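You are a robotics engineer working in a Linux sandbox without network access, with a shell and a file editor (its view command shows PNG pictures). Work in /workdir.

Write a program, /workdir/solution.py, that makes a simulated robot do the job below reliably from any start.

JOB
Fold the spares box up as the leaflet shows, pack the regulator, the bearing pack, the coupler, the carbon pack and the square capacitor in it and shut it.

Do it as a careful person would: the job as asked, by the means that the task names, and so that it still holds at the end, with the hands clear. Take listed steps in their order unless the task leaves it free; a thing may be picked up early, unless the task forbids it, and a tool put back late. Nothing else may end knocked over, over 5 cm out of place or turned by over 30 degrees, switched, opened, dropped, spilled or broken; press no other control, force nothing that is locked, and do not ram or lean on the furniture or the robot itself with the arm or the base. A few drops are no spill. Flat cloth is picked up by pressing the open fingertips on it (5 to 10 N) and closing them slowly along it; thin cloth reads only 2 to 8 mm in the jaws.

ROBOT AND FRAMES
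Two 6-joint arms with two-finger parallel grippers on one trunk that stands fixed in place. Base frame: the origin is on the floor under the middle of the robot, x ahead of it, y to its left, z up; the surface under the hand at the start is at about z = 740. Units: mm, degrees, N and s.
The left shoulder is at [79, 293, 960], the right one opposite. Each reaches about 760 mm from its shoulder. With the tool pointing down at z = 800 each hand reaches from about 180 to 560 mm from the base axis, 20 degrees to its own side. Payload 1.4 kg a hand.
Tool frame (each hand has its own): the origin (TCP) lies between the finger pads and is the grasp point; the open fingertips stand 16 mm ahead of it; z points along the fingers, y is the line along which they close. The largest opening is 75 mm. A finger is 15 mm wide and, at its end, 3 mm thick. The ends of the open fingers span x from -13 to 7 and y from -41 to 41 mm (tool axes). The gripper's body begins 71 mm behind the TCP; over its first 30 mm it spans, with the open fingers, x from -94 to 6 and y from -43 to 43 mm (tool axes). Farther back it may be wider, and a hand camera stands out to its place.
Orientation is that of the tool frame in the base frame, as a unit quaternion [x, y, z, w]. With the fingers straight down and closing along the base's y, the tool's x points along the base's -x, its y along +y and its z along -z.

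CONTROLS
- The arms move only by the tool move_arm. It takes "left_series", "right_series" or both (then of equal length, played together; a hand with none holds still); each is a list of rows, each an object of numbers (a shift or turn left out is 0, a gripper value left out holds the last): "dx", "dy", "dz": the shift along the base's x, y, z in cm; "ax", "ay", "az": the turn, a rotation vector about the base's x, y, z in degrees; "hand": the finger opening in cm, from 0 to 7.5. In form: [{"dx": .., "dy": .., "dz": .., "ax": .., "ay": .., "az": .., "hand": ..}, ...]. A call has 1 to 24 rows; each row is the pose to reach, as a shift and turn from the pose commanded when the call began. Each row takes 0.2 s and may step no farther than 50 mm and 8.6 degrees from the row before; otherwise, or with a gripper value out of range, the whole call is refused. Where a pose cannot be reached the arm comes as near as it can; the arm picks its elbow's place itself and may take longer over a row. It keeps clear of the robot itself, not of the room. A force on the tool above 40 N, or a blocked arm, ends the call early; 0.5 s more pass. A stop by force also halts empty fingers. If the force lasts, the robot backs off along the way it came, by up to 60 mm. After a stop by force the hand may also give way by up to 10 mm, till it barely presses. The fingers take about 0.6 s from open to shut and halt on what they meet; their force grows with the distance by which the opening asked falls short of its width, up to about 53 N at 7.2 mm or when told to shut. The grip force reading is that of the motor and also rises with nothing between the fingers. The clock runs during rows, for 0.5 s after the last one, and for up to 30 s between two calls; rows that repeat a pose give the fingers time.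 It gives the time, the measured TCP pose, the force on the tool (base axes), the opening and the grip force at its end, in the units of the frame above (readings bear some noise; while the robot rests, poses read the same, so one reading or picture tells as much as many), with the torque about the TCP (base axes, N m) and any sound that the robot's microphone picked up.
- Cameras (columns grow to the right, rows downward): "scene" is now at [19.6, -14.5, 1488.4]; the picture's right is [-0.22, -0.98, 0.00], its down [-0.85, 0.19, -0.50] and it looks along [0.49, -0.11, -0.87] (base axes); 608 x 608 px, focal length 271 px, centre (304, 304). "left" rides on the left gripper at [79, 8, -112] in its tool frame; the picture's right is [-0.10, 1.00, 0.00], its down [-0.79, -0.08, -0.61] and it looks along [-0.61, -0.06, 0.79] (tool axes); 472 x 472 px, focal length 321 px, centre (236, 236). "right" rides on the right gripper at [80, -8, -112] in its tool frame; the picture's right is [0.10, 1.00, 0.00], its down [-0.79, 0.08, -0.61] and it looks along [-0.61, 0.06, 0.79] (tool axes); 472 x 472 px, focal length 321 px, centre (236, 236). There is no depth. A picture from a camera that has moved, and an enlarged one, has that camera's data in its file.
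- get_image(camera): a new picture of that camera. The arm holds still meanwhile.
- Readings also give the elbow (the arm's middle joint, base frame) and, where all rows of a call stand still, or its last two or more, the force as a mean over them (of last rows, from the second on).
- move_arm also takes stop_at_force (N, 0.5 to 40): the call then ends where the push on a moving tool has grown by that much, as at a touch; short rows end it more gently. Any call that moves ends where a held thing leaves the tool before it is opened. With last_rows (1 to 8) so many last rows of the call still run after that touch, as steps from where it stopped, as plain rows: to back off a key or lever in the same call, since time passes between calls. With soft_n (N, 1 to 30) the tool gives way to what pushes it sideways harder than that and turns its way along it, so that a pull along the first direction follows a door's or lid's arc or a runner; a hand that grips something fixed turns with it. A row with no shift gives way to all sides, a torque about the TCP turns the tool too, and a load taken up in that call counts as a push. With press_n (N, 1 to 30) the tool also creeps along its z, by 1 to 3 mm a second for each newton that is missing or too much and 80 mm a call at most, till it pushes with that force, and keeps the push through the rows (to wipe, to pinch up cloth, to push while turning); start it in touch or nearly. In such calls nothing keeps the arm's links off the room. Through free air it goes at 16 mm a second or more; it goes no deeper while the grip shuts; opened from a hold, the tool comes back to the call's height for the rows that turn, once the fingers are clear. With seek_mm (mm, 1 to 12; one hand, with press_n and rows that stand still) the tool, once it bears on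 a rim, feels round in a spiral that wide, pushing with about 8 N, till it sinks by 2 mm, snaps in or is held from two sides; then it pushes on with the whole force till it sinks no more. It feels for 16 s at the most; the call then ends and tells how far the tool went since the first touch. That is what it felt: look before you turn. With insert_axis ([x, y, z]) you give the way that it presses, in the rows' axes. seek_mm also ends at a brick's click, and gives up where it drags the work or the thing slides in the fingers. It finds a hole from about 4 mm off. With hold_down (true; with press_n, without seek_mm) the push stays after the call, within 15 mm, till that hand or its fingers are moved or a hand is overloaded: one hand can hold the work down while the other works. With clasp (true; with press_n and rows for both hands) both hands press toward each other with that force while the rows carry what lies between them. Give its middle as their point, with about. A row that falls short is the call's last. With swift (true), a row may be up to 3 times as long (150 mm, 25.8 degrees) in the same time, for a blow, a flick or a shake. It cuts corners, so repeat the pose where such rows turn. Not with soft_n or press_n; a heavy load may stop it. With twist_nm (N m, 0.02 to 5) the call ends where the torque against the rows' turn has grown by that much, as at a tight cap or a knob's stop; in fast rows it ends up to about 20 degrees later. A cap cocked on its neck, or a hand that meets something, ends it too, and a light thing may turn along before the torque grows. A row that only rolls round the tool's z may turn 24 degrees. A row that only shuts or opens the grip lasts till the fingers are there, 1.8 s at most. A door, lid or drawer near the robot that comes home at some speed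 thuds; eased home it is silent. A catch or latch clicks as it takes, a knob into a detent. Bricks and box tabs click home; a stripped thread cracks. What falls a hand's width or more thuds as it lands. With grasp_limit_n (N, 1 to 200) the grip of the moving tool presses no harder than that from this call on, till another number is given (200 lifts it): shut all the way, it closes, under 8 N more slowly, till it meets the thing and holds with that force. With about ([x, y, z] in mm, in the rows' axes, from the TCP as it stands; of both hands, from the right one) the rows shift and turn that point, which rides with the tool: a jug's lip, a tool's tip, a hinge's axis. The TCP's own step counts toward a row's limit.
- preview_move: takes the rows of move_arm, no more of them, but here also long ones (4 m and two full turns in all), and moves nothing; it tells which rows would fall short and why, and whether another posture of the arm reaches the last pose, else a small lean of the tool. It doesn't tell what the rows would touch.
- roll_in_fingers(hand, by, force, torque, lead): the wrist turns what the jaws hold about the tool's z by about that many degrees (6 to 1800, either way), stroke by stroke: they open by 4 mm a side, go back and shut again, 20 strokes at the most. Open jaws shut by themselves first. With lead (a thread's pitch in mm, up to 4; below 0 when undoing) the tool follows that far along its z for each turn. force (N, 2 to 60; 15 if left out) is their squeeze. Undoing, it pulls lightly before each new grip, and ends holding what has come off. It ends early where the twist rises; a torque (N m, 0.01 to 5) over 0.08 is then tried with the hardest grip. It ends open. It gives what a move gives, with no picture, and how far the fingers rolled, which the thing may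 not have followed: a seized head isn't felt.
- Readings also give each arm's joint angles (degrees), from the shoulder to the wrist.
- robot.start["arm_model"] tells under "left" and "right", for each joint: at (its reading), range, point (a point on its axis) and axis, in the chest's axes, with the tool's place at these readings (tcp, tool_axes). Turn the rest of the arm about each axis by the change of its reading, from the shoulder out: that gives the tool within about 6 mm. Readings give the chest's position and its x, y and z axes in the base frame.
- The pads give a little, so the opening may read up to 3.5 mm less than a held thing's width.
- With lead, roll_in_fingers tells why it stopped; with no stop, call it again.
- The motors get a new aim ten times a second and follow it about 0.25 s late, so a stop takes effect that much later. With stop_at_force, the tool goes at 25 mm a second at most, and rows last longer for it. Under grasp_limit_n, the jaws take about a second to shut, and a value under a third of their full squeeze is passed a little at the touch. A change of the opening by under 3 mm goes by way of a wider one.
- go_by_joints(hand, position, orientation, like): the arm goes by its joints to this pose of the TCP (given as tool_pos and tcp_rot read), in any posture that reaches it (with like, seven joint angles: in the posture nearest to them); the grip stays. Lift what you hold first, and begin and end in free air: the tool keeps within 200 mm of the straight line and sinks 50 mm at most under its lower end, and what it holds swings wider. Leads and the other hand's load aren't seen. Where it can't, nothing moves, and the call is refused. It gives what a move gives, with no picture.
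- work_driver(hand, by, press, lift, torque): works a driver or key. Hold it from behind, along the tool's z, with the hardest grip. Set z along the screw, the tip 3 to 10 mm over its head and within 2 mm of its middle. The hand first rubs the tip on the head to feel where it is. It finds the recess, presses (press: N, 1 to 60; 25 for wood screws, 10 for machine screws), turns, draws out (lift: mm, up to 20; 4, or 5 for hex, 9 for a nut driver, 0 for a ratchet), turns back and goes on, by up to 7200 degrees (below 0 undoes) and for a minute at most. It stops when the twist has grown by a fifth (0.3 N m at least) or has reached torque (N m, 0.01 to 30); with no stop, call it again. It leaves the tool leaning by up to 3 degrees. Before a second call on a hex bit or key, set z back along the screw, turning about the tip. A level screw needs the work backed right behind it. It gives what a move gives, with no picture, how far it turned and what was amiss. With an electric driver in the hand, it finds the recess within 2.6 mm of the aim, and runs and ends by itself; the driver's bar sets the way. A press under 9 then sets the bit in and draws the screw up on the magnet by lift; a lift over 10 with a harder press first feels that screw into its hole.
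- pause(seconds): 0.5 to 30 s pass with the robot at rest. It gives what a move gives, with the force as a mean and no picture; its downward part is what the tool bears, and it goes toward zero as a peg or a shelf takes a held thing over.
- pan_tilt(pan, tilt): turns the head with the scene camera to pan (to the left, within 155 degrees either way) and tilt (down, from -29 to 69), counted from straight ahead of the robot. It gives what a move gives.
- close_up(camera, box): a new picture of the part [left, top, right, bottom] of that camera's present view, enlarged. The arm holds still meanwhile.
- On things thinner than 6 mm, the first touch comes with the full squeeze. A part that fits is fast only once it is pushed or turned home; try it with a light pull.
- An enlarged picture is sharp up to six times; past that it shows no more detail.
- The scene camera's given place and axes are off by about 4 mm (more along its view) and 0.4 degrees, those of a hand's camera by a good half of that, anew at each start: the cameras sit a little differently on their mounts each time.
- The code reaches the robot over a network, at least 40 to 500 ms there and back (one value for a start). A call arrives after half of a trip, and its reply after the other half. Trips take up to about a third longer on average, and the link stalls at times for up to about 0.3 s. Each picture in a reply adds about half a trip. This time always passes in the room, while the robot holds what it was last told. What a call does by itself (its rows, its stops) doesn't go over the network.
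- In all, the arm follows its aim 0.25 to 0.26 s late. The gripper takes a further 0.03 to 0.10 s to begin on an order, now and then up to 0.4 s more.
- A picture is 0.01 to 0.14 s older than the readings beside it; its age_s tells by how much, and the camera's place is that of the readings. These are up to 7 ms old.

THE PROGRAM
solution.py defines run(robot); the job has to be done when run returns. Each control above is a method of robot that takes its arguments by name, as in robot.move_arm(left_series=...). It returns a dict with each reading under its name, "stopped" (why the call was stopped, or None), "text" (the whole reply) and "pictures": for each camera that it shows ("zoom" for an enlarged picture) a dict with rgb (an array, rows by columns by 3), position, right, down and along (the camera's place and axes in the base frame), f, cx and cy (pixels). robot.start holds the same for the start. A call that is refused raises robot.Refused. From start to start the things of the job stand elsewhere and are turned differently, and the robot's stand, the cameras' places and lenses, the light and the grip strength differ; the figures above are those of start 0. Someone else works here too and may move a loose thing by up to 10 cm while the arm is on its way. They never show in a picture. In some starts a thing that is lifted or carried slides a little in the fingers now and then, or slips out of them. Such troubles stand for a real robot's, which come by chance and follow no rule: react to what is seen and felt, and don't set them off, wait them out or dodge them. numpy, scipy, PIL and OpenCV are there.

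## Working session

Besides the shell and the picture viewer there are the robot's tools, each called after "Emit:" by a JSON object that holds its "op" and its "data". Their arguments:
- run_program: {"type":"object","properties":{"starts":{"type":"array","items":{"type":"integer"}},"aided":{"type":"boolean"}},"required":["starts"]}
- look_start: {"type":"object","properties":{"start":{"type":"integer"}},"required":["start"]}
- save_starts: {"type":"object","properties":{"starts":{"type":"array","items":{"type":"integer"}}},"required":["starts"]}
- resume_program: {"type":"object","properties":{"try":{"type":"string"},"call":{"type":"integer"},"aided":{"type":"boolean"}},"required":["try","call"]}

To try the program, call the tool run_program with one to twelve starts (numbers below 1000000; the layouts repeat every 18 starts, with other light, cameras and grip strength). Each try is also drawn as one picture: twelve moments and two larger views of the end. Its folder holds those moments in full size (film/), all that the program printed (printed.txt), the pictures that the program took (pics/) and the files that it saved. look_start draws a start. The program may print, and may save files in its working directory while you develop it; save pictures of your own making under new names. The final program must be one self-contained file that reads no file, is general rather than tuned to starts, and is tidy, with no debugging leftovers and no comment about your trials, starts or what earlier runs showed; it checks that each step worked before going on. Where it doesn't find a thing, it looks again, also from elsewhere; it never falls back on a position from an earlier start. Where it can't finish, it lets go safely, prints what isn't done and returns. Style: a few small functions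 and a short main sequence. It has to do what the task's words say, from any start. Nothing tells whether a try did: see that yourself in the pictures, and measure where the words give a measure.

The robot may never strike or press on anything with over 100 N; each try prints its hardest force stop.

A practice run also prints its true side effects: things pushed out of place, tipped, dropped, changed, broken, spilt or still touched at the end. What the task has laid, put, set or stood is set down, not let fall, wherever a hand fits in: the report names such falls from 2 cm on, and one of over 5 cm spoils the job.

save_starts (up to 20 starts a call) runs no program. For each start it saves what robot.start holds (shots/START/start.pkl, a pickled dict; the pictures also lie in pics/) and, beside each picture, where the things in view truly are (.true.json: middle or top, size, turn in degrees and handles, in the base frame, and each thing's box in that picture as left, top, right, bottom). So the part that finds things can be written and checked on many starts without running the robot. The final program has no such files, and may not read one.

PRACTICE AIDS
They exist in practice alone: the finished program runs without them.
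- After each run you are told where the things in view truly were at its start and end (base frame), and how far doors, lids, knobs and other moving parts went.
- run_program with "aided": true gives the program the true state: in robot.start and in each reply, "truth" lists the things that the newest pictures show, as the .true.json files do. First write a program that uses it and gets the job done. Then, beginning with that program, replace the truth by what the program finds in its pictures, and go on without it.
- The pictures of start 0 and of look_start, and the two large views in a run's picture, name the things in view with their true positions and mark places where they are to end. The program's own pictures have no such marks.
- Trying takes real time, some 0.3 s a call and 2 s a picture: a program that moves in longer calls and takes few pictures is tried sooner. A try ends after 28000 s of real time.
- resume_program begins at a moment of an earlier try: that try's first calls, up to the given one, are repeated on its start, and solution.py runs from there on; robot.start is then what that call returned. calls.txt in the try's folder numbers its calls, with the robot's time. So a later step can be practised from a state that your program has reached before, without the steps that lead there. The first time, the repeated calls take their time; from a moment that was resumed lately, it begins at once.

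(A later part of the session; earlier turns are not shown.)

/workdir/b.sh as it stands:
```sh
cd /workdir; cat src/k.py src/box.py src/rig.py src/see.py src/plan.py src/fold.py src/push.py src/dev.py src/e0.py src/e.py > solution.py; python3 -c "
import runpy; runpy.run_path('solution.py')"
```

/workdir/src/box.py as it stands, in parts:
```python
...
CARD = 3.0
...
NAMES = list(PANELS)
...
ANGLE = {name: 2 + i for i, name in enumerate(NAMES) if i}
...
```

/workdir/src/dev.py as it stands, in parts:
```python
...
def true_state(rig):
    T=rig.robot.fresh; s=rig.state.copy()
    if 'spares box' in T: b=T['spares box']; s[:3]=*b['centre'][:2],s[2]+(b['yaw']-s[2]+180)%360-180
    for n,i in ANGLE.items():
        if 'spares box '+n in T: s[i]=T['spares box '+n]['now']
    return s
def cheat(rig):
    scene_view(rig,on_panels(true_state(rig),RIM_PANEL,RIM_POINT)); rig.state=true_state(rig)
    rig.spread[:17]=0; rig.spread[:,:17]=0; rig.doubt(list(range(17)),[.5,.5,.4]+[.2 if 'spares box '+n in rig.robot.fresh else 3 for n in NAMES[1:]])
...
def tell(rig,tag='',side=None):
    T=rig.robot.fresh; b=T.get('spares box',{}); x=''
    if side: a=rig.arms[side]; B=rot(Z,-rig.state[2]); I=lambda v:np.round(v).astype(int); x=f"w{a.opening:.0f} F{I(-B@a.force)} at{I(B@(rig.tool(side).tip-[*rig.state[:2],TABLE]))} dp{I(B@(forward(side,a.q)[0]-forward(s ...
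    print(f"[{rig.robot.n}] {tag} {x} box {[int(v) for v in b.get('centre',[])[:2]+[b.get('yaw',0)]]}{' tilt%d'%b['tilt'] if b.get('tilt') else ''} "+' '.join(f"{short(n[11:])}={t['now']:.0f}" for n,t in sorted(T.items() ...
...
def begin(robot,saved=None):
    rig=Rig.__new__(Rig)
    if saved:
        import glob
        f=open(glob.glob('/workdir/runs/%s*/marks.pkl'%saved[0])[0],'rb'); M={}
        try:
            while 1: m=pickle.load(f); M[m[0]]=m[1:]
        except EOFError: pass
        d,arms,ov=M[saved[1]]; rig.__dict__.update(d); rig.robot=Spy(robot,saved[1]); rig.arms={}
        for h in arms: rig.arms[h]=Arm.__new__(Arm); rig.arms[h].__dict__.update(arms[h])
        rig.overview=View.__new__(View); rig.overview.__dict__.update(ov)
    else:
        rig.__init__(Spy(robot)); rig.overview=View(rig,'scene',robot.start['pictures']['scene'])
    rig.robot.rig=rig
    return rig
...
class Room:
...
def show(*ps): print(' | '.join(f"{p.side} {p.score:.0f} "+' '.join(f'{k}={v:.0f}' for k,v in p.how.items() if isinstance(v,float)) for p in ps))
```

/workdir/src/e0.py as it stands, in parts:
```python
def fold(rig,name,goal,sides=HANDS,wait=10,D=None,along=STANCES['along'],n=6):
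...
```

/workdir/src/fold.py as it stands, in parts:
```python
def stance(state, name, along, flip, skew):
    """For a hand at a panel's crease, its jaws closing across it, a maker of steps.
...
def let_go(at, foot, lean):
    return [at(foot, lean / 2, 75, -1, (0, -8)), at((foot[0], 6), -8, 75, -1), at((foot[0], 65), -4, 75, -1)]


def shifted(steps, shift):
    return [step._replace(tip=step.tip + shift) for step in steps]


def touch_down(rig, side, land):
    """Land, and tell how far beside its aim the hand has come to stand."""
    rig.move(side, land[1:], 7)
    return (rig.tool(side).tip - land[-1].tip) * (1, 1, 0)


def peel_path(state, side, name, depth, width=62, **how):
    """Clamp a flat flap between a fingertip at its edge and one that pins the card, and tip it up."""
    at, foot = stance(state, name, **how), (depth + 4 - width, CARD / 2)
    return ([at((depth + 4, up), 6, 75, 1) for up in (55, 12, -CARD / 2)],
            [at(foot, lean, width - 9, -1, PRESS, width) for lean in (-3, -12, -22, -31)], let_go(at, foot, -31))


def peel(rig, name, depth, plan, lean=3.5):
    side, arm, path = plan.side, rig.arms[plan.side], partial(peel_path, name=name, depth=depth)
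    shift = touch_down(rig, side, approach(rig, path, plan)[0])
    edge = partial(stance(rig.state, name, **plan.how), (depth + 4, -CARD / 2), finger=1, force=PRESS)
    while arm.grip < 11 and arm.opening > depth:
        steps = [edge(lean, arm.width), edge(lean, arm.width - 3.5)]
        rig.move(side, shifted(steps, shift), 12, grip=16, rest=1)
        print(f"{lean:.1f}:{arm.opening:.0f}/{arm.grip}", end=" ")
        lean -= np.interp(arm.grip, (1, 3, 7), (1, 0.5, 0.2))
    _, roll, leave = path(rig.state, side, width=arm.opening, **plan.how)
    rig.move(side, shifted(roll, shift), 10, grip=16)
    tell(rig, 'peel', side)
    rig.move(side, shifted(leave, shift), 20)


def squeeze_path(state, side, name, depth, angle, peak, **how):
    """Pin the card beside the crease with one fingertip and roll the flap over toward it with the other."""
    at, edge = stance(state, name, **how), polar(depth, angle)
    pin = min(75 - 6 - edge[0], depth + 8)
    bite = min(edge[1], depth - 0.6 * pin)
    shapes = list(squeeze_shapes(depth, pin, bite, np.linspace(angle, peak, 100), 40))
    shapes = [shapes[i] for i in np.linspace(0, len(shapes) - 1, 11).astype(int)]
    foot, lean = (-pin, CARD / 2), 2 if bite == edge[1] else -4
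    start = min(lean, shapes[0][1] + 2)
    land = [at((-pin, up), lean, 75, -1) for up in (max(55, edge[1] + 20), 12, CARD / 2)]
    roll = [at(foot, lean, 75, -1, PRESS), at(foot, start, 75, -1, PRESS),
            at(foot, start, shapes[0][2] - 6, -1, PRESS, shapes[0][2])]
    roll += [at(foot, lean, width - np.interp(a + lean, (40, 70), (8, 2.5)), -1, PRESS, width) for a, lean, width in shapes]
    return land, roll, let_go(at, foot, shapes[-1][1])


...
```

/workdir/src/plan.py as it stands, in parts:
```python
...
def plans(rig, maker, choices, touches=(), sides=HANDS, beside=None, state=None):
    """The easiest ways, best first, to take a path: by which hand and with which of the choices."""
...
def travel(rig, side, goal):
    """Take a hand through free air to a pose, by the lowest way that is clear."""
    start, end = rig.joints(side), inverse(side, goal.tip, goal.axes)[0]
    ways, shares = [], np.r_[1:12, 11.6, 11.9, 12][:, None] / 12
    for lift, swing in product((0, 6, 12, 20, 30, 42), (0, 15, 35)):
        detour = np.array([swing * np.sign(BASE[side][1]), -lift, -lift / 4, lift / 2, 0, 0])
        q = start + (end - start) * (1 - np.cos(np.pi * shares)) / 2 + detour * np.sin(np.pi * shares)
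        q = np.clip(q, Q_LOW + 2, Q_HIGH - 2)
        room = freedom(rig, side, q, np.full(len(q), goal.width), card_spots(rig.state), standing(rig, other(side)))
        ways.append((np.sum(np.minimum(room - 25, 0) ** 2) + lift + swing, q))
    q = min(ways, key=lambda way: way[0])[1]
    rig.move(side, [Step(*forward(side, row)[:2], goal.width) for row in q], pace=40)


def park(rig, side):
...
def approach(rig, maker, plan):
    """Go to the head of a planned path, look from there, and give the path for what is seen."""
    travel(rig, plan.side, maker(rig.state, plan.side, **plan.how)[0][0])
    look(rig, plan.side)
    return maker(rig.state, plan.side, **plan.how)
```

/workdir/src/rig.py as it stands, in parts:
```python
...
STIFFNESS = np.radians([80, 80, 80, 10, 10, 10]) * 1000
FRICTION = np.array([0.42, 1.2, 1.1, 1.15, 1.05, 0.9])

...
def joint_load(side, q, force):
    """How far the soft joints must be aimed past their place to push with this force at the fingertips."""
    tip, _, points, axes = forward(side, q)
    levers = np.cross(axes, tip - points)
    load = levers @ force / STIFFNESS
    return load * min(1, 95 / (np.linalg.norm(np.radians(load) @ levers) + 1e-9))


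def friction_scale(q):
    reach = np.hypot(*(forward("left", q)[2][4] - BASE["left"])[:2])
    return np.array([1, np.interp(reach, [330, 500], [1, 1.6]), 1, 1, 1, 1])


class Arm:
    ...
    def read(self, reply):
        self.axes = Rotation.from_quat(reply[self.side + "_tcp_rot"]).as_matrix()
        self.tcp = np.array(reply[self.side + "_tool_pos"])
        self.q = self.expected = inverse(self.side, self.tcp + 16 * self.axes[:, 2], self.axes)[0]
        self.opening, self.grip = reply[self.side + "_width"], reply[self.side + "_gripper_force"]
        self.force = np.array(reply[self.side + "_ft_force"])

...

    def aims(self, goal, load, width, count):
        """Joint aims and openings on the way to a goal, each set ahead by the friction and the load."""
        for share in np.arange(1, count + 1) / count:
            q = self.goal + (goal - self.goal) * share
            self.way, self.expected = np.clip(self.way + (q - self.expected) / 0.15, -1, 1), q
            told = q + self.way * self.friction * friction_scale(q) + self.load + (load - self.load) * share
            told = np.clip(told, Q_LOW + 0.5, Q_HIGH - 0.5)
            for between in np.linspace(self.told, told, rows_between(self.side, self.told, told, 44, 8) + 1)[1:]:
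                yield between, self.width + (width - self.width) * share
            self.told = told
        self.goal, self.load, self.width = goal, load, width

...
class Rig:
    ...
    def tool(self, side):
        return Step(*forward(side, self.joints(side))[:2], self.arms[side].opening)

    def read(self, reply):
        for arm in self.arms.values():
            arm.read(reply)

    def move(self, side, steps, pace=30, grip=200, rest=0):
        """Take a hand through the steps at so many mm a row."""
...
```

```bash
cd /workdir && python3 - <<'E'
s=open('src/fold.py').read()
a=s.index("def touch_down"); b=s.index("def squeeze_path")
s=s[:a]+'''def touch_down(rig, side, land):
    """Land, once more where the jaws have missed their aim, and tell how far beside it they stand."""
    lead = np.zeros(3)
    for _ in range(4):
        rig.move(side, shifted(land[-2:], lead), 7)
        miss = (rig.tool(side).tip - land[-1].tip) * (1, 1, 0)
        lead -= 0.8 * miss
        print(f"miss {miss @ land[-1].axes[:, 1]:.1f}", end=" ")
        if abs(miss @ land[-1].axes[:, 1]) < 1.8:
            break
    return miss


def peel_path(state, side, name, depth, width=64, **how):
    """Clamp a flat flap between a fingertip at its edge and one that pins the card, and tip it up."""
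    at, foot = stance(state, name, **how), (depth + 3 - width, CARD / 2)
    return ([at((depth + 3, up), 6, 75, 1) for up in (55, 9, -CARD / 2)],
            [at((foot[0] + i, foot[1]), lean, width - 4 - 3.2 * i, -1, (0, -30), width - i)
             for i, lean in enumerate((-3, -10, -19, -31))], let_go(at, foot, -31))


def peel(rig, name, depth, plan, lean=3):
    side, arm, path = plan.side, rig.arms[plan.side], partial(peel_path, name=name, depth=depth)
    shift = touch_down(rig, side, approach(rig, path, plan)[0])
    edge = partial(stance(rig.state, name, **plan.how), (depth + 3, -CARD / 2), finger=1, force=(0, -30))
    while arm.grip < 14 and arm.opening > depth:
        steps = [edge(lean, arm.width), edge(lean, arm.width - 3.2)]
        rig.move(side, shifted(steps, shift), 12, grip=GRIP, rest=1)
        print(f"{lean:.1f}:{arm.opening:.0f}/{arm.grip}", end=" ")
        lean -= np.interp(arm.grip, (1, 3, 7), (1, 0.6, 0.4))
    _, roll, leave = path(rig.state, side, width=arm.opening, **plan.how)
    for step in roll:
        rig.move(side, shifted([step], shift), 10, grip=GRIP)
        tell(rig, f'g{arm.grip}', side)
    rig.move(side, shifted(leave, shift), 20)
GRIP=28


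'''+s[b:]
open('src/fold.py','w').write(s)
s=open('src/rig.py').read()
s=s.replace("FRICTION = np.array([0.42, 1.2, 1.1, 1.15, 1.05, 0.9])","FRICTION = np.array([[-0.42, -1.15, -1.4, -1.05, -1.05, -0.9], [0.42, 1.15, 0.78, 1.35, 1.05, 0.9]])")
s=s.replace("told = q + self.way * self.friction * friction_scale(q) + self.load","told = q + self.drag() + self.load")
s=s.replace('''    def aims(self''','''    def drag(self):
        """How far the joints trail their aims, for the way that each has last turned."""
        return (self.friction.sum(0) + self.way * np.ptp(self.friction, axis=0) * friction_scale(self.expected)) / 2

    def learn_friction(self):
        self.friction += 0.25 * np.clip(self.goal - self.q, -0.6, 0.6) * [self.way == -1, self.way == 1]

    def aims(self''')
open('src/rig.py','w').write(s)
s=open('src/plan.py').read()
s=s.replace("for row in q], pace=40)\n","for row in q], pace=40)\n    rig.arms[side].learn_friction()\n")
open('src/plan.py','w').write(s)
s=open('src/dev.py').read()
s=s.replace("rig.arms[h].__dict__.update(arms[h])\n","rig.arms[h].__dict__.update(arms[h]); rig.arms[h].friction=FRICTION.copy() if rig.arms[h].friction.ndim==1 else rig.arms[h].friction; rig.arms[h].grip=0\n")
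open('src/dev.py','w').write(s)
E
cat > src/e.py <<'E'

def run(robot):
    rig=begin(robot,('027',141)); rig.room=Room(625,(615,-35),(690,380))
    try:
        cheat(rig)
        fold(rig,'wall top',60,('right',),wait=1,D=53.4,along=(-15,0,15),n=3)
    except Trouble as e: print(e)
E
sh b.sh
```

```text
(no output)
```

Emit:
{"op": "resume_program", "data": {"try": "027_start12", "call": 141, "aided": true}}

```text
start 12: the program ran to its end; ended at 521 s after 48 calls; force stops 0; side effects: none; picture: runs/031_start12/film.png
truly, at the start (base frame, mm): spares box middle [421.0, -156.0, 741.0], turned 153.0 degrees; regulator middle [669.0, -109.0, 756.0], turned -48.0 degrees; spares box inside top [420.0, -157.0, 743.0], turned 153.0 degrees; bearing pack middle [592.0, 174.0, 749.0], turned 11.0 degrees; coupler middle [712.0, -67.0, 750.0], turned 134.0 degrees; carbon pack middle [556.0, 54.0, 750.0], turned 9.0 degrees; square capacitor middle [629.0, 18.0, 757.0], turned -178.0 degrees; spares box back wall middle [373.0, -250.0, 741.0], turned to -0.0 degrees (shut 90.0, open 0.0); spares box left back ear middle [476.0, -302.0, 741.0], turned to 0.0 degrees (shut 90.0, open 0.0); spares box lid middle [327.0, -339.0, 741.0], turned to 0.0 degrees (shut 90.0, open 0.0); spares box right back ear middle [270.0, -197.0, 741.0], turned to 0.0 degrees (shut 90.0, open 0.0); spares box left side middle [524.0, -209.0, 741.0], turned to 0.0 degrees (shut 90.0, open 0.0); spares box right side middle [318.0, -103.0, 741.0], turned to 0.0 degrees (shut 90.0, open 0.0); spares box left lid wing middle [419.0, -390.0, 741.0], turned to 0.0 degrees (shut 90.0, open 0.0); spares box right lid wing middle [232.0, -294.0, 741.0], turned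 to 0.0 degrees (shut 90.0, open 0.0); spares box front wall middle [469.0, -62.0, 741.0], turned to -0.0 degrees (shut 90.0, open 0.0)
truly, at the end (base frame, mm): spares box middle [335.0, -165.0, 742.0], turned 125.0 degrees; regulator middle [669.0, -109.0, 756.0], turned -48.0 degrees; spares box inside top [333.0, -166.0, 743.0], turned 125.0 degrees; bearing pack middle [592.0, 174.0, 749.0], turned 11.0 degrees; coupler middle [712.0, -67.0, 750.0], turned 134.0 degrees; carbon pack middle [556.0, 54.0, 750.0], turned 9.0 degrees; square capacitor middle [629.0, 18.0, 757.0], turned -178.0 degrees; spares box inner wall middle [465.0, -73.0, 742.0], turned to 0.1 degrees (shut 90.0, open 0.0); spares box wall top middle [443.0, -88.0, 742.0], turned to 0.8 degrees (shut 90.0, open 0.0); spares box front wall middle [421.0, -104.0, 742.0], turned to -0.0 degrees (shut 90.0, open 0.0); spares box right front ear middle [367.0, -61.0, 769.0], turned to 73.0 degrees (shut 90.0, open 0.0); spares box left front ear middle [444.0, -169.0, 768.0], turned to 73.0 degrees (shut 90.0, open 0.0); spares box right side middle [280.0, -88.0, 766.0], turned to 83.3 degrees (shut 90.0, open 0.0); spares box left side middle [389.0, -242.0, 766.0], turned to 84.4 degrees (shut 90.0, open 0.0); spares box right back ear middle [223.0, -160.0, 768.0], turned to 69.6 degrees (shut 90.0, open 0.0); spares box left back ear middle [303.0, -272.0, 768.0], turned to 68.9 degrees (shut 90.0, open 0.0)
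truly, parts that move: spares box back wall turns from 90 (shut) to 0 (open) degrees: -0 at the start, -0 to -0 on the way, -0 at the end; spares box left back ear turns from 90 (shut) to 0 (open) degrees: 0 at the start, 0 to 69.1 on the way, 68.9 at the end; spares box lid turns from 90 (shut) to 0 (open) degrees: 0 at the start, 0 to 0 on the way, 0 at the end; spares box right back ear turns from 90 (shut) to 0 (open) degrees: 0 at the start, 0 to 69.7 on the way, 69.6 at the end; spares box left side turns from 90 (shut) to 0 (open) degrees: 0 at the start, 0 to 84.5 on the way, 84.4 at the end; spares box right side turns from 90 (shut) to 0 (open) degrees: 0 at the start, 0 to 83.3 on the way, 83.3 at the end; spares box left lid wing turns from 90 (shut) to 0 (open) degrees: 0 at the start, 0 to 0 on the way, 0 at the end; spares box right lid wing turns from 90 (shut) to 0 (open) degrees: 0 at the start, 0 to 0 on the way, 0 at the end
right 12 along=-15 flip=0 skew=-13
miss 0.6 3.0:71/0.2 2.0:68/0.1 1.0:66/5.1 0.5:64/13.2 0.1:61/9.9 -0.3:58/8.4 -0.7:55/10.3 -1.1:52/9.6 [155] g9.8 w51 F[  0   7 -19] at[  15 -152    2] dp[ 1  8 -4] box [332, -167, 125] iw=3 lbe=69 lfe=73 ls=84 rbe=70 rfe=73 rs=83 wt=3
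[156] g0.1 w45 F[ -1   3 -15] at[  14 -154    6] dp[ 0  7 -3] box [331, -168, 125] iw=0 wt=0
[157] g0.0 w42 F[ -1   6 -14] at[  14 -151    9] dp[ 0  9 -3] box [331, -168, 126] 
[158] g0.1 w38 F[ 0  3 -9] at[  14 -149   12] dp[ 0 10 -4] box [331, -167, 125] 
[160]       box [332, -167, 126] 
right 12 along=-15 flip=0 skew=-13
miss -1.1 3.0:74/0.1 2.0:69/0.0 1.0:65/0.0 0.0:62/0.1 -1.0:59/2.5 -1.7:56/1.1 -2.7:52/0.2 [171] g0.0 w48 F[  1   7 -20] at[  17 -146    1] dp[ 2 13 -4] box [332, -167, 126] 
[172] g0.0 w45 F[ -1   6 -16] at[  16 -145    5] dp[ 1 14 -3] box [332, -167, 126] 
[173] g0.1 w41 F[  0   4 -14] at[  16 -144    9] dp[ 1 15 -4] box [332, -167, 126] 
[174] g0.2 w38 F[ -1   2 -12] at[  15 -142   12] dp[ 1 15 -5] box [333, -166, 126] 
[176]       box [335, -165, 125] 
right 12 along=-15 flip=0 skew=-13
miss -0.9 3.0:71/0.0 2.0:68/0.2 1.0:66/6.0 0.6:64/14.1 [184] g11.6 w64 F[  0   8 -20] at[  17 -149    3] dp[ 2  4 -3] box [335, -165, 125] iw=3 wt=4
[185] g0.0 w58 F[ -1   7 -16] at[  15 -148    7] dp[ 0  5 -3] box [334, -166, 125] iw=0 wt=1
[186] g0.0 w54 F[ -1   7 -12] at[  15 -147   12] dp[ 0  5 -3] box [334, -166, 125] 
[187] g0.1 w51 F[-1  5 -8] at[  14 -144   16] dp[ 0  6 -4] box [334, -166, 125] 
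[189]       box [335, -165, 125]
```

```bash
cd /workdir && sed -i 's/min(1, 95 \//min(1, 105 \//' src/rig.py && cat > src/e.py <<'E'

def trial(rig,name,depth,how,push,N=28,sides=['right'],grip=200):
    path=partial(peel_path,name=name,depth=depth)
    plan=plans(rig,path,how,NAMES,sides)[0]; print('push',push,end=' '); show(plan); side=plan.side; arm=rig.arms[side]; lean=2.5
    if plan.score<-25: return
    approach(rig, path, plan); at=stance(rig.state, name, **plan.how); depth+=2
    shift = touch_down(rig, side, path(rig.state,side,depth=depth,**plan.how)[0])
    edge = partial(at, (depth + 3, -CARD / 2), finger=1, force=(0,-N))
    ang=lambda:sum(true_state(rig)[ANGLE[n]] for n in [name]+['inner wall']*(name=='wall top'))
    while arm.grip < 9 and arm.opening > depth:
        rig.move(side, shifted([edge(lean, arm.width), edge(lean, arm.width - 3.2)], shift), 12, grip=grip, rest=1)
        print(f"{lean:.1f}:{arm.opening:.0f}/{arm.grip:.0f}", end=" ")
        lean -= np.interp(arm.grip, (1, 3, 7), (1, 0.6, 0.4))
    w=arm.opening; foot=(depth+3-w,1.5); print('|',end='')
    for l in (.5,2,4,6,8,10,13,17,22,30):
        rig.move(side,shifted([at(foot,lean-l,arm.width-3.2*(arm.grip<12),-1,(-push*(l<20),-N),w)],shift),12,grip=grip)
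        print(f" {ang():.0f}°{arm.opening:.0f}/{arm.grip:.0f}/{arm.force[2]:.0f}",end='')
        if l>2 and ang()<2: break
    print(); rig.move(side,shifted(let_go(at,foot,lean-l),shift),20); cheat(rig); tell(rig)
    return ang()>4
def run(robot):
    rig=begin(robot,('027',141)); rig.room=Room(625,(615,-35),(690,380))
    try:
        cheat(rig); name='wall top'; depth=53.4
        for sk,fl,push in ((25,180,0),(-25,180,0),(0,180,0),(0,180,4),(0,180,7),(0,180,10)):
            if trial(rig,name,depth,dict(along=(0,),flip=(fl,),skew=(sk,)),push): break
    except Trouble as e: print(e)
E
sh b.sh
```

```text
(no output)
```

Emit:
{"op": "resume_program", "data": {"try": "027_start12", "call": 141, "aided": true}}

```text
start 12: the program ran to its end; ended at 492 s after 37 calls; force stops 0; side effects: none; picture: runs/032_start12/film.png
truly, at the start (base frame, mm): spares box middle [421.0, -156.0, 741.0], turned 153.0 degrees; regulator middle [669.0, -109.0, 756.0], turned -48.0 degrees; spares box inside top [420.0, -157.0, 743.0], turned 153.0 degrees; bearing pack middle [592.0, 174.0, 749.0], turned 11.0 degrees; coupler middle [712.0, -67.0, 750.0], turned 134.0 degrees; carbon pack middle [556.0, 54.0, 750.0], turned 9.0 degrees; square capacitor middle [629.0, 18.0, 757.0], turned -178.0 degrees; spares box back wall middle [373.0, -250.0, 741.0], turned to -0.0 degrees (shut 90.0, open 0.0); spares box left back ear middle [476.0, -302.0, 741.0], turned to 0.0 degrees (shut 90.0, open 0.0); spares box lid middle [327.0, -339.0, 741.0], turned to 0.0 degrees (shut 90.0, open 0.0); spares box right back ear middle [270.0, -197.0, 741.0], turned to 0.0 degrees (shut 90.0, open 0.0); spares box left side middle [524.0, -209.0, 741.0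], turned to 0.0 degrees (shut 90.0, open 0.0); spares box right side middle [318.0, -103.0, 741.0], turned to 0.0 degrees (shut 90.0, open 0.0); spares box left lid wing middle [419.0, -390.0, 741.0], turned to 0.0 degrees (shut 90.0, open 0.0); spares box right lid wing middle [232.0, -294.0, 741.0], turned to 0.0 degrees (shut 90.0, open 0.0); spares box front wall middle [469.0, -62.0, 741.0], turned to -0.0 degrees (shut 90.0, open 0.0)
truly, at the end (base frame, mm): spares box middle [329.0, -167.0, 742.0], turned 126.0 degrees; regulator middle [669.0, -109.0, 756.0], turned -48.0 degrees; spares box inside top [328.0, -168.0, 743.0], turned 126.0 degrees; bearing pack middle [592.0, 174.0, 749.0], turned 11.0 degrees; coupler middle [712.0, -67.0, 750.0], turned 134.0 degrees; carbon pack middle [556.0, 54.0, 750.0], turned 9.0 degrees; square capacitor middle [629.0, 18.0, 757.0], turned -178.0 degrees; spares box inner wall middle [459.0, -74.0, 744.0], turned to 6.1 degrees (shut 90.0, open 0.0); spares box wall top middle [438.0, -90.0, 742.0], turned to -1.1 degrees (shut 90.0, open 0.0); spares box front wall middle [415.0, -106.0, 742.0], turned to -0.0 degrees (shut 90.0, open 0.0); spares box right front ear middle [361.0, -63.0, 769.0], turned to 73.5 degrees (shut 90.0, open 0.0); spares box left front ear middle [438.0, -170.0, 768.0], turned to 72.9 degrees (shut 90.0, open 0.0); spares box right side middle [274.0, -91.0, 766.0], turned to 83.1 degrees (shut 90.0, open 0.0); spares box left side middle [384.0, -244.0, 766.0], turned to 84.4 degrees (shut 90.0, open 0.0); spares box right back ear middle [218.0, -163.0, 768.0], turned to 69.5 degrees (shut 90.0, open 0.0); spares box left back ear middle [298.0, -275.0, 768.0], turned to 68.8 degrees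 (shut 90.0, open 0.0)
truly, parts that move: spares box back wall turns from 90 (shut) to 0 (open) degrees: -0 at the start, -0 to -0 on the way, -0 at the end; spares box left back ear turns from 90 (shut) to 0 (open) degrees: 0 at the start, 0 to 69.1 on the way, 68.8 at the end; spares box lid turns from 90 (shut) to 0 (open) degrees: 0 at the start, 0 to 0 on the way, 0 at the end; spares box right back ear turns from 90 (shut) to 0 (open) degrees: 0 at the start, 0 to 69.7 on the way, 69.5 at the end; spares box left side turns from 90 (shut) to 0 (open) degrees: 0 at the start, 0 to 84.5 on the way, 84.4 at the end; spares box right side turns from 90 (shut) to 0 (open) degrees: 0 at the start, 0 to 83.3 on the way, 83.1 at the end; spares box left lid wing turns from 90 (shut) to 0 (open) degrees: 0 at the start, 0 to 0 on the way, 0 at the end; spares box right lid wing turns from 90 (shut) to 0 (open) degrees: 0 at the start, 0 to 0 on the way, 0 at the end
push 0 right 9 along=0 flip=180 skew=25
miss 0.5 2.5:71/0 1.5:69/5 1.0:68/14 | 3°68/13/23 5°68/13/24 8°68/12/21 10°67/10/20 13°63/3/19 16°60/8/18 19°57/5/16 1°52/0/14
[158]   box [332, -167, 125] lbe=69 lfe=73 ls=84 rbe=70 rfe=73 rs=83
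push 0 right 10 along=0 flip=180 skew=-25
miss -0.3 2.5:72/0 1.5:69/3 0.9:67/7 0.5:64/8 0.1:61/10 | 4°58/10/18 6°55/10/18 8°51/10/18 10°48/11/17 12°45/9/17 14°42/13/16 17°42/13/15 21°42/13/14 26°42/13/13 34°42/13/12
[178]   box [329, -167, 126] iw=6 wt=-1
```

```bash
cd /workdir && ls && cat b.sh && wc -l src/*.py
```

```text
b.sh
pics
runs
shots
solution.py
src
start0
tools
view
cd /workdir; cat src/k.py src/box.py src/rig.py src/see.py src/plan.py src/fold.py src/push.py src/dev.py src/e0.py src/e.py > solution.py; python3 -c "
import runpy; runpy.run_path('solution.py')"
   95 src/box.py
   59 src/dev.py
   27 src/e.py
   15 src/e0.py
  128 src/fold.py
   69 src/k.py
   97 src/plan.py
   83 src/push.py
  139 src/rig.py
  142 src/see.py
  854 total
```

```bash
cd /workdir && cat src/k.py src/box.py src/rig.py
```

```text
from collections import namedtuple
from contextlib import contextmanager
from functools import partial
from itertools import product

import cv2
import numpy as np
from scipy.spatial.distance import cdist
from scipy.spatial.transform import Rotation

HANDS = ("left", "right")
X, Y, Z = np.eye(3)
TABLE = 740.0
BASE = {"left": np.array([60.0, 300, 960]), "right": np.array([60.0, -300, 960])}
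SENSE = {"left": np.array([-1, 1, 1, 1, -1, -1]), "right": np.ones(6)}
ZERO = np.array([0, 0, 90, 0, 90, 0])
Q_LOW, Q_HIGH = np.array([-148, -88, -88, -88, -88, -118]), np.array([148, 118, 85, 88, 88, 118])
LINKS = np.array([[20, 0, 0], [0, 0, 264], [245, 0, 60], [74, 0, 0], [0, 0, 0], [182.3, 0, -44]])
AXES = np.array([Z, Y, Y, Y, -Z, X])
FLANGE = np.array([[0, 0, 1], [0, 1, 0], [-1, 0, 0.0]])


def unit(v):
    return v / np.linalg.norm(v, axis=-1, keepdims=True)


def rot(axis, degrees):
    """Rotation matrices about one axis, for one angle or an array of them."""
    k = np.cross(np.eye(3), unit(np.asarray(axis, float)))
    t = np.radians(degrees)[..., None, None]
    return np.eye(3) + np.sin(t) * k + (1 - np.cos(t)) * (k @ k)


def rotvec(R):
    return Rotation.from_matrix(R).as_rotvec(degrees=True)


def turn(v):
    return Rotation.from_rotvec(v, degrees=True).as_matrix()


def forward(side, q):
    """Fingertip position, tool axes, joint points and joint axes for joint angles (..., 6)."""
    p, R = np.broadcast_to(BASE[side], q.shape[:-1] + (3,)), np.eye(3)
    points, axes = [], []
    for i in range(6):
        R = R @ rot(AXES[i], q[..., i])
        points.append(p)
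        axes.append(R @ AXES[i])
        p = p + R @ LINKS[i]
    return p, R @ FLANGE, np.stack(points, -2), np.stack(axes, -2)


def inverse(side, p, R):
    """Joint angles for fingertip poses, and how many degrees they stay inside the limits."""
    R = R @ FLANGE.T
    w = p - R @ LINKS[5] - BASE[side]
    pan = np.degrees(np.arctan2(w[..., 1], w[..., 0]))
    M = rot(Z, -pan) @ R
    pitch = np.arctan2(-M[..., 2, 0], M[..., 0, 0])
    a = np.hypot(w[..., 0], w[..., 1]) - LINKS[0, 0] - LINKS[3, 0] * np.cos(pitch)
    b = w[..., 2] + LINKS[3, 0] * np.sin(pitch)
    upper, fore, span = LINKS[1, 2], np.linalg.norm(LINKS[2]), np.hypot(a, b)
    bend = np.arccos(np.clip((span**2 - upper**2 - fore**2) / (2 * upper * fore), -1, 1))
    shoulder = np.arctan2(a, b) - np.arctan2(fore * np.sin(bend), upper + fore * np.cos(bend))
    elbow = bend - np.arctan2(LINKS[2, 0], LINKS[2, 2])
    q = np.degrees(np.stack([np.radians(pan), shoulder, elbow, pitch - shoulder - elbow,
                             -np.arcsin(np.clip(M[..., 1, 0], -1, 1)), np.arctan2(-M[..., 1, 2], M[..., 1, 1])], -1))
    return q, np.minimum(np.minimum(q - Q_LOW, Q_HIGH - q).min(-1), (upper + fore - span - 5) / 2)


def span(x0, x1, y0, y1):
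    return [(x0, y0), (x1, y0), (x1, y1), (x0, y1)]


def both_halves(half):
    return half + [(-x, y) for x, y in half[::-1]]


# The flat blank, x to its right side and y to the lid: panel, parent, way out of the parent, crease, outline.
CARD = 3.0
PANELS = {
    "floor": (None, Y, 0, span(-91.5, 91.5, -81.5, 81.5)),
    "front wall": ("floor", -Y, 81.5, span(-92.5, 92.5, -129.6, -81.5)),
    "wall top": ("front wall", -Y, 129.6, span(-89.3, 89.3, -136.2, -129.6)),
    "inner wall": ("wall top", -Y, 136.2,
                   both_halves([(32, -183), (35, -186), (66, -186), (69, -183), (86, -183), (89, -136.2)])),
    "back wall": ("floor", Y, 81.5, span(-92.5, 92.5, 81.5, 129.6)),
    "lid": ("back wall", Y, 129.6, span(-86.5, 86.5, 129.6, 282.6)),
    "tuck flap": ("lid", Y, 282.6, both_halves([(83, 282.6), (71, 324)])),
}
for _hand, _x in (("right", 1), ("left", -1)):
    for _name, _parent, _out, _crease, _outline in (
            ("side", "floor", X * _x, 91.5, span(91.5, 139.8, -78.2, 78.2)),
            ("front ear", _hand + " side", -Y, 78.2,
             [(95.3, -138.7), (128.5, -138.7), (138, -118), (138, -78.2), (95, -78.2)]),
            ("back ear", _hand + " side", Y, 78.2, [(95, 78.2), (138, 78.2), (138, 114), (128, 134), (95, 134)]),
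            ("lid wing", "lid", X * _x, 86.5, [(86.5, 136), (95, 138), (102.5, 143), (110, 150.5), (119, 163.5),
                                               (127.4, 180), (127.4, 261.5), (86.5, 278)])):
        PANELS[f"{_hand} {_name}"] = (_parent, _out, _crease, [(x * _x, y) for x, y in _outline[::_x]])
NAMES = list(PANELS)
SLOTS = [span(32, 68.5, -78.2, -73), span(-68.5, -32, -78.2, -73)]

# The estimated state: box place and turn, crease angles, each arm's joint errors, the scene camera's error.
PLACE = [0, 1, 2]
ANGLE = {name: 2 + i for i, name in enumerate(NAMES) if i}
ERROR = {name: list(range(17 + 6 * i, 23 + 6 * i)) for i, name in enumerate(HANDS + ("scene",))}


def panel_frames(state):
    """For each panel the turn and shift that take its flat coordinates into the room."""
    frames = {"floor": (rot(Z, state[2]), np.array([state[0], state[1], TABLE + CARD / 2]))}
    for name in NAMES[1:]:
        parent, out, crease, _ = PANELS[name]
        R, t = frames[parent]
        fold = rot(np.cross(out, Z), state[ANGLE[name]])
        frames[name] = R @ fold, t + R @ (out - fold @ out) * crease
    return frames


def outline_points(outline, step):
    """Points along a polygon and their outward normals."""
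    corners = np.c_[np.array(outline, float), np.zeros(len(outline))]
    for a, b in zip(corners, np.roll(corners, -1, 0)):
        n = int(np.linalg.norm(b - a) / step)
        for k in range(n):
            yield a + (b - a) * (k + 0.5) / n, unit(np.cross(b - a, Z))


def draw_blank():
    """A map of the flat blank at 2 cells a mm that holds each panel's number, and -1 beside the card."""
    cells = np.full((1400, 1400), -1, np.int32)
    for i, outline in [(i, PANELS[name][3]) for i, name in enumerate(NAMES)] + [(-1, slot) for slot in SLOTS]:
        cv2.fillPoly(cells, [np.round(np.array(outline) * 2 + 700).astype(np.int32)], i)
    return cells


BLANK = draw_blank()


def panel_at(flat):
    cell = np.clip(np.round(flat[..., :2] * 2 + 700), 0, 1399).astype(int)
    return BLANK[cell[..., 1], cell[..., 0]]


RIM = [(i, p, n) for i, name in enumerate(NAMES) for p, n in outline_points(PANELS[name][3], 4.5)]
RIM += [(0, p, -n) for slot in SLOTS for p, n in outline_points(slot, 4.5)]
RIM_PANEL, RIM_POINT, RIM_NORMAL = map(np.array, zip(*RIM))
RIM_CUT = panel_at(RIM_POINT + 1.2 * RIM_NORMAL) < 0


def on_panels(state, panel, flat):
    R, t = map(np.array, zip(*panel_frames(state).values()))
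    return np.einsum("nij,nj->ni", R[panel], flat) + t[panel]


def card_hits(state, eye, points):
    """For each panel, the share of the way from the eye to each point at which the sight line meets it."""
    hits = []
    for i, (R, t) in enumerate(panel_frames(state).values()):
        start, way = (eye - t) @ R, (points - eye) @ R
        share = -start[2] / (way[:, 2] + 1e-9)
        hits.append(np.where((share > 0) & (panel_at(start + way * share[:, None]) == i), share, np.inf))
    return np.array(hits)


Step = namedtuple("Step", "tip axes width force", defaults=(np.zeros(3),))
STIFFNESS = np.radians([80, 80, 80, 10, 10, 10]) * 1000
FRICTION = np.array([[-0.42, -1.15, -1.4, -1.05, -1.05, -0.9], [0.42, 1.15, 0.78, 1.35, 1.05, 0.9]])


class Trouble(Exception):
    """A step did not work."""


def joint_load(side, q, force):
    """How far the soft joints must be aimed past their place to push with this force at the fingertips."""
    tip, _, points, axes = forward(side, q)
    levers = np.cross(axes, tip - points)
    load = levers @ force / STIFFNESS
    return load * min(1, 105 / (np.linalg.norm(np.radians(load) @ levers) + 1e-9))


def friction_scale(q):
    reach = np.hypot(*(forward("left", q)[2][4] - BASE["left"])[:2])
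    return np.array([1, np.interp(reach, [330, 500], [1, 1.6]), 1, 1, 1, 1])


class Arm:
    """What one arm reads and what it was last told."""

    def __init__(self, side, reply):
        self.side, self.friction, self.way = side, FRICTION.copy(), np.zeros(6)
        self.read(reply)
        self.width = self.jaws = self.opening
        self.relax()

    def read(self, reply):
        self.axes = Rotation.from_quat(reply[self.side + "_tcp_rot"]).as_matrix()
        self.tcp = np.array(reply[self.side + "_tool_pos"])
        self.q = self.expected = inverse(self.side, self.tcp + 16 * self.axes[:, 2], self.axes)[0]
        self.opening, self.grip = reply[self.side + "_width"], reply[self.side + "_gripper_force"]
        self.force = np.array(reply[self.side + "_ft_force"])

    def relax(self):
        self.goal, self.load, self.told, self.aim = self.q, np.zeros(6), self.q, (self.tcp, self.axes)

    def drag(self):
        """How far the joints trail their aims, for the way that each has last turned."""
        return (self.friction.sum(0) + self.way * np.ptp(self.friction, axis=0) * friction_scale(self.expected)) / 2

    def learn_friction(self):
        self.friction += 0.25 * np.clip(self.goal - self.q, -0.6, 0.6) * [self.way == -1, self.way == 1]

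    def aims(self, goal, load, width, count):
        """Joint aims and openings on the way to a goal, each set ahead by the friction and the load."""
        for share in np.arange(1, count + 1) / count:
            q = self.goal + (goal - self.goal) * share
            self.way, self.expected = np.clip(self.way + (q - self.expected) / 0.15, -1, 1), q
            told = q + self.drag() + self.load + (load - self.load) * share
            told = np.clip(told, Q_LOW + 0.5, Q_HIGH - 0.5)
            for between in np.linspace(self.told, told, rows_between(self.side, self.told, told, 44, 8) + 1)[1:]:
                yield between, self.width + (width - self.width) * share
            self.told = told
        self.goal, self.load, self.width = goal, load, width

    def rows(self, aims):
        """Rows for move_arm."""
        rows, (start, start_axes) = [], self.aim
        for q, width in aims:
            tip, axes = forward(self.side, q)[:2]
            self.aim = tip - 16 * axes[:, 2], axes
            self.jaws = np.clip(width, 0, 75) if abs(width - self.jaws) > 3.1 or width >= 75 else self.jaws
            values = *(self.aim[0] - start) / 10, *rotvec(axes @ start_axes.T), self.jaws / 10
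            rows.append(dict(zip(("dx", "dy", "dz", "ax", "ay", "az", "hand"), map(float, values))))
        return rows


def rows_between(side, a, b, mm, degrees):
    tip, axes = forward(side, np.array([a, b]))[:2]
    angle = max(np.linalg.norm(rotvec(axes[1] @ axes[0].T)), np.abs(a - b).max())
    return int(max(np.linalg.norm(tip[1] - tip[0]) / mm, angle / degrees)) + 1


class Rig:
    """The robot, and what is known of it and of the box."""

    def __init__(self, robot):
        self.robot = robot
        self.arms = {side: Arm(side, robot.start) for side in HANDS}
        self.state = np.zeros(35)
        self.spread = np.diag(np.r_[10, 10, 3, np.full(14, 0.1), np.tile([1, 1, 1, 1.5, 1.5, 1.5], 2),
                                    4, 4, 6, 0.4, 0.4, 0.4] ** 2)

    def doubt(self, index, by):
        self.spread[index, index] += np.square(by)

    def joints(self, side):
        return self.arms[side].q + self.state[ERROR[side]]

    def tool(self, side):
        return Step(*forward(side, self.joints(side))[:2], self.arms[side].opening)

    def read(self, reply):
        for arm in self.arms.values():
            arm.read(reply)

    def move(self, side, steps, pace=30, grip=200, rest=0):
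        """Take a hand through the steps at so many mm a row."""
        arm, aims = self.arms[side], []
        for step in steps:
            q = inverse(side, step.tip, step.axes)[0]
            goal, load = q - self.state[ERROR[side]], joint_load(side, q, step.force)
            count = rows_between(side, arm.goal + arm.load / 3, goal + load / 3, pace, min(7, pace / 2))
            aims += arm.aims(goal, load, step.width, count)
        aims += aims[-1:] * rest
        for i in range(0, len(aims), 24):
            reply = self.robot.move_arm(**{side + "_series": arm.rows(aims[i:i + 24])}, grasp_limit_n=grip)
            self.read(reply)
            if reply["stopped"] and "left the tool" in reply["text"]:
                for each in self.arms.values():
                    each.relax()
                print("LEFT TOOL")
                return False
            if reply["stopped"] or "out of reach" in reply["text"]:
                raise Trouble(f"the {side} arm was stopped: {reply['stopped'] or reply['text'].split('as the arm can')[1][:100]}")
        return True

    def guide(self, side, step, within=np.eye(3), most=9, tries=3, near=1.5, pace=10, grip=200):
        """Bring the fingertips to a step against a load, along the directions given, by pushing harder or less."""
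        for _ in range(tries):
            self.move(side, [step], pace, grip)
            q = self.joints(side)
            tip, _, points, axes = forward(side, q)
            levers = np.cross(axes, tip - points) @ np.transpose(within)
            miss = within @ (step.tip - tip)
            push = within @ step.force
            wanted = push + np.linalg.solve(levers.T @ (levers / np.degrees(STIFFNESS)[:, None]), miss)
            wanted *= min(1, most / (np.linalg.norm(wanted) + 1e-9))
            step = step._replace(force=step.force + (wanted - push) @ within)
            if np.linalg.norm(miss) < near:
                break
        return step.force
```

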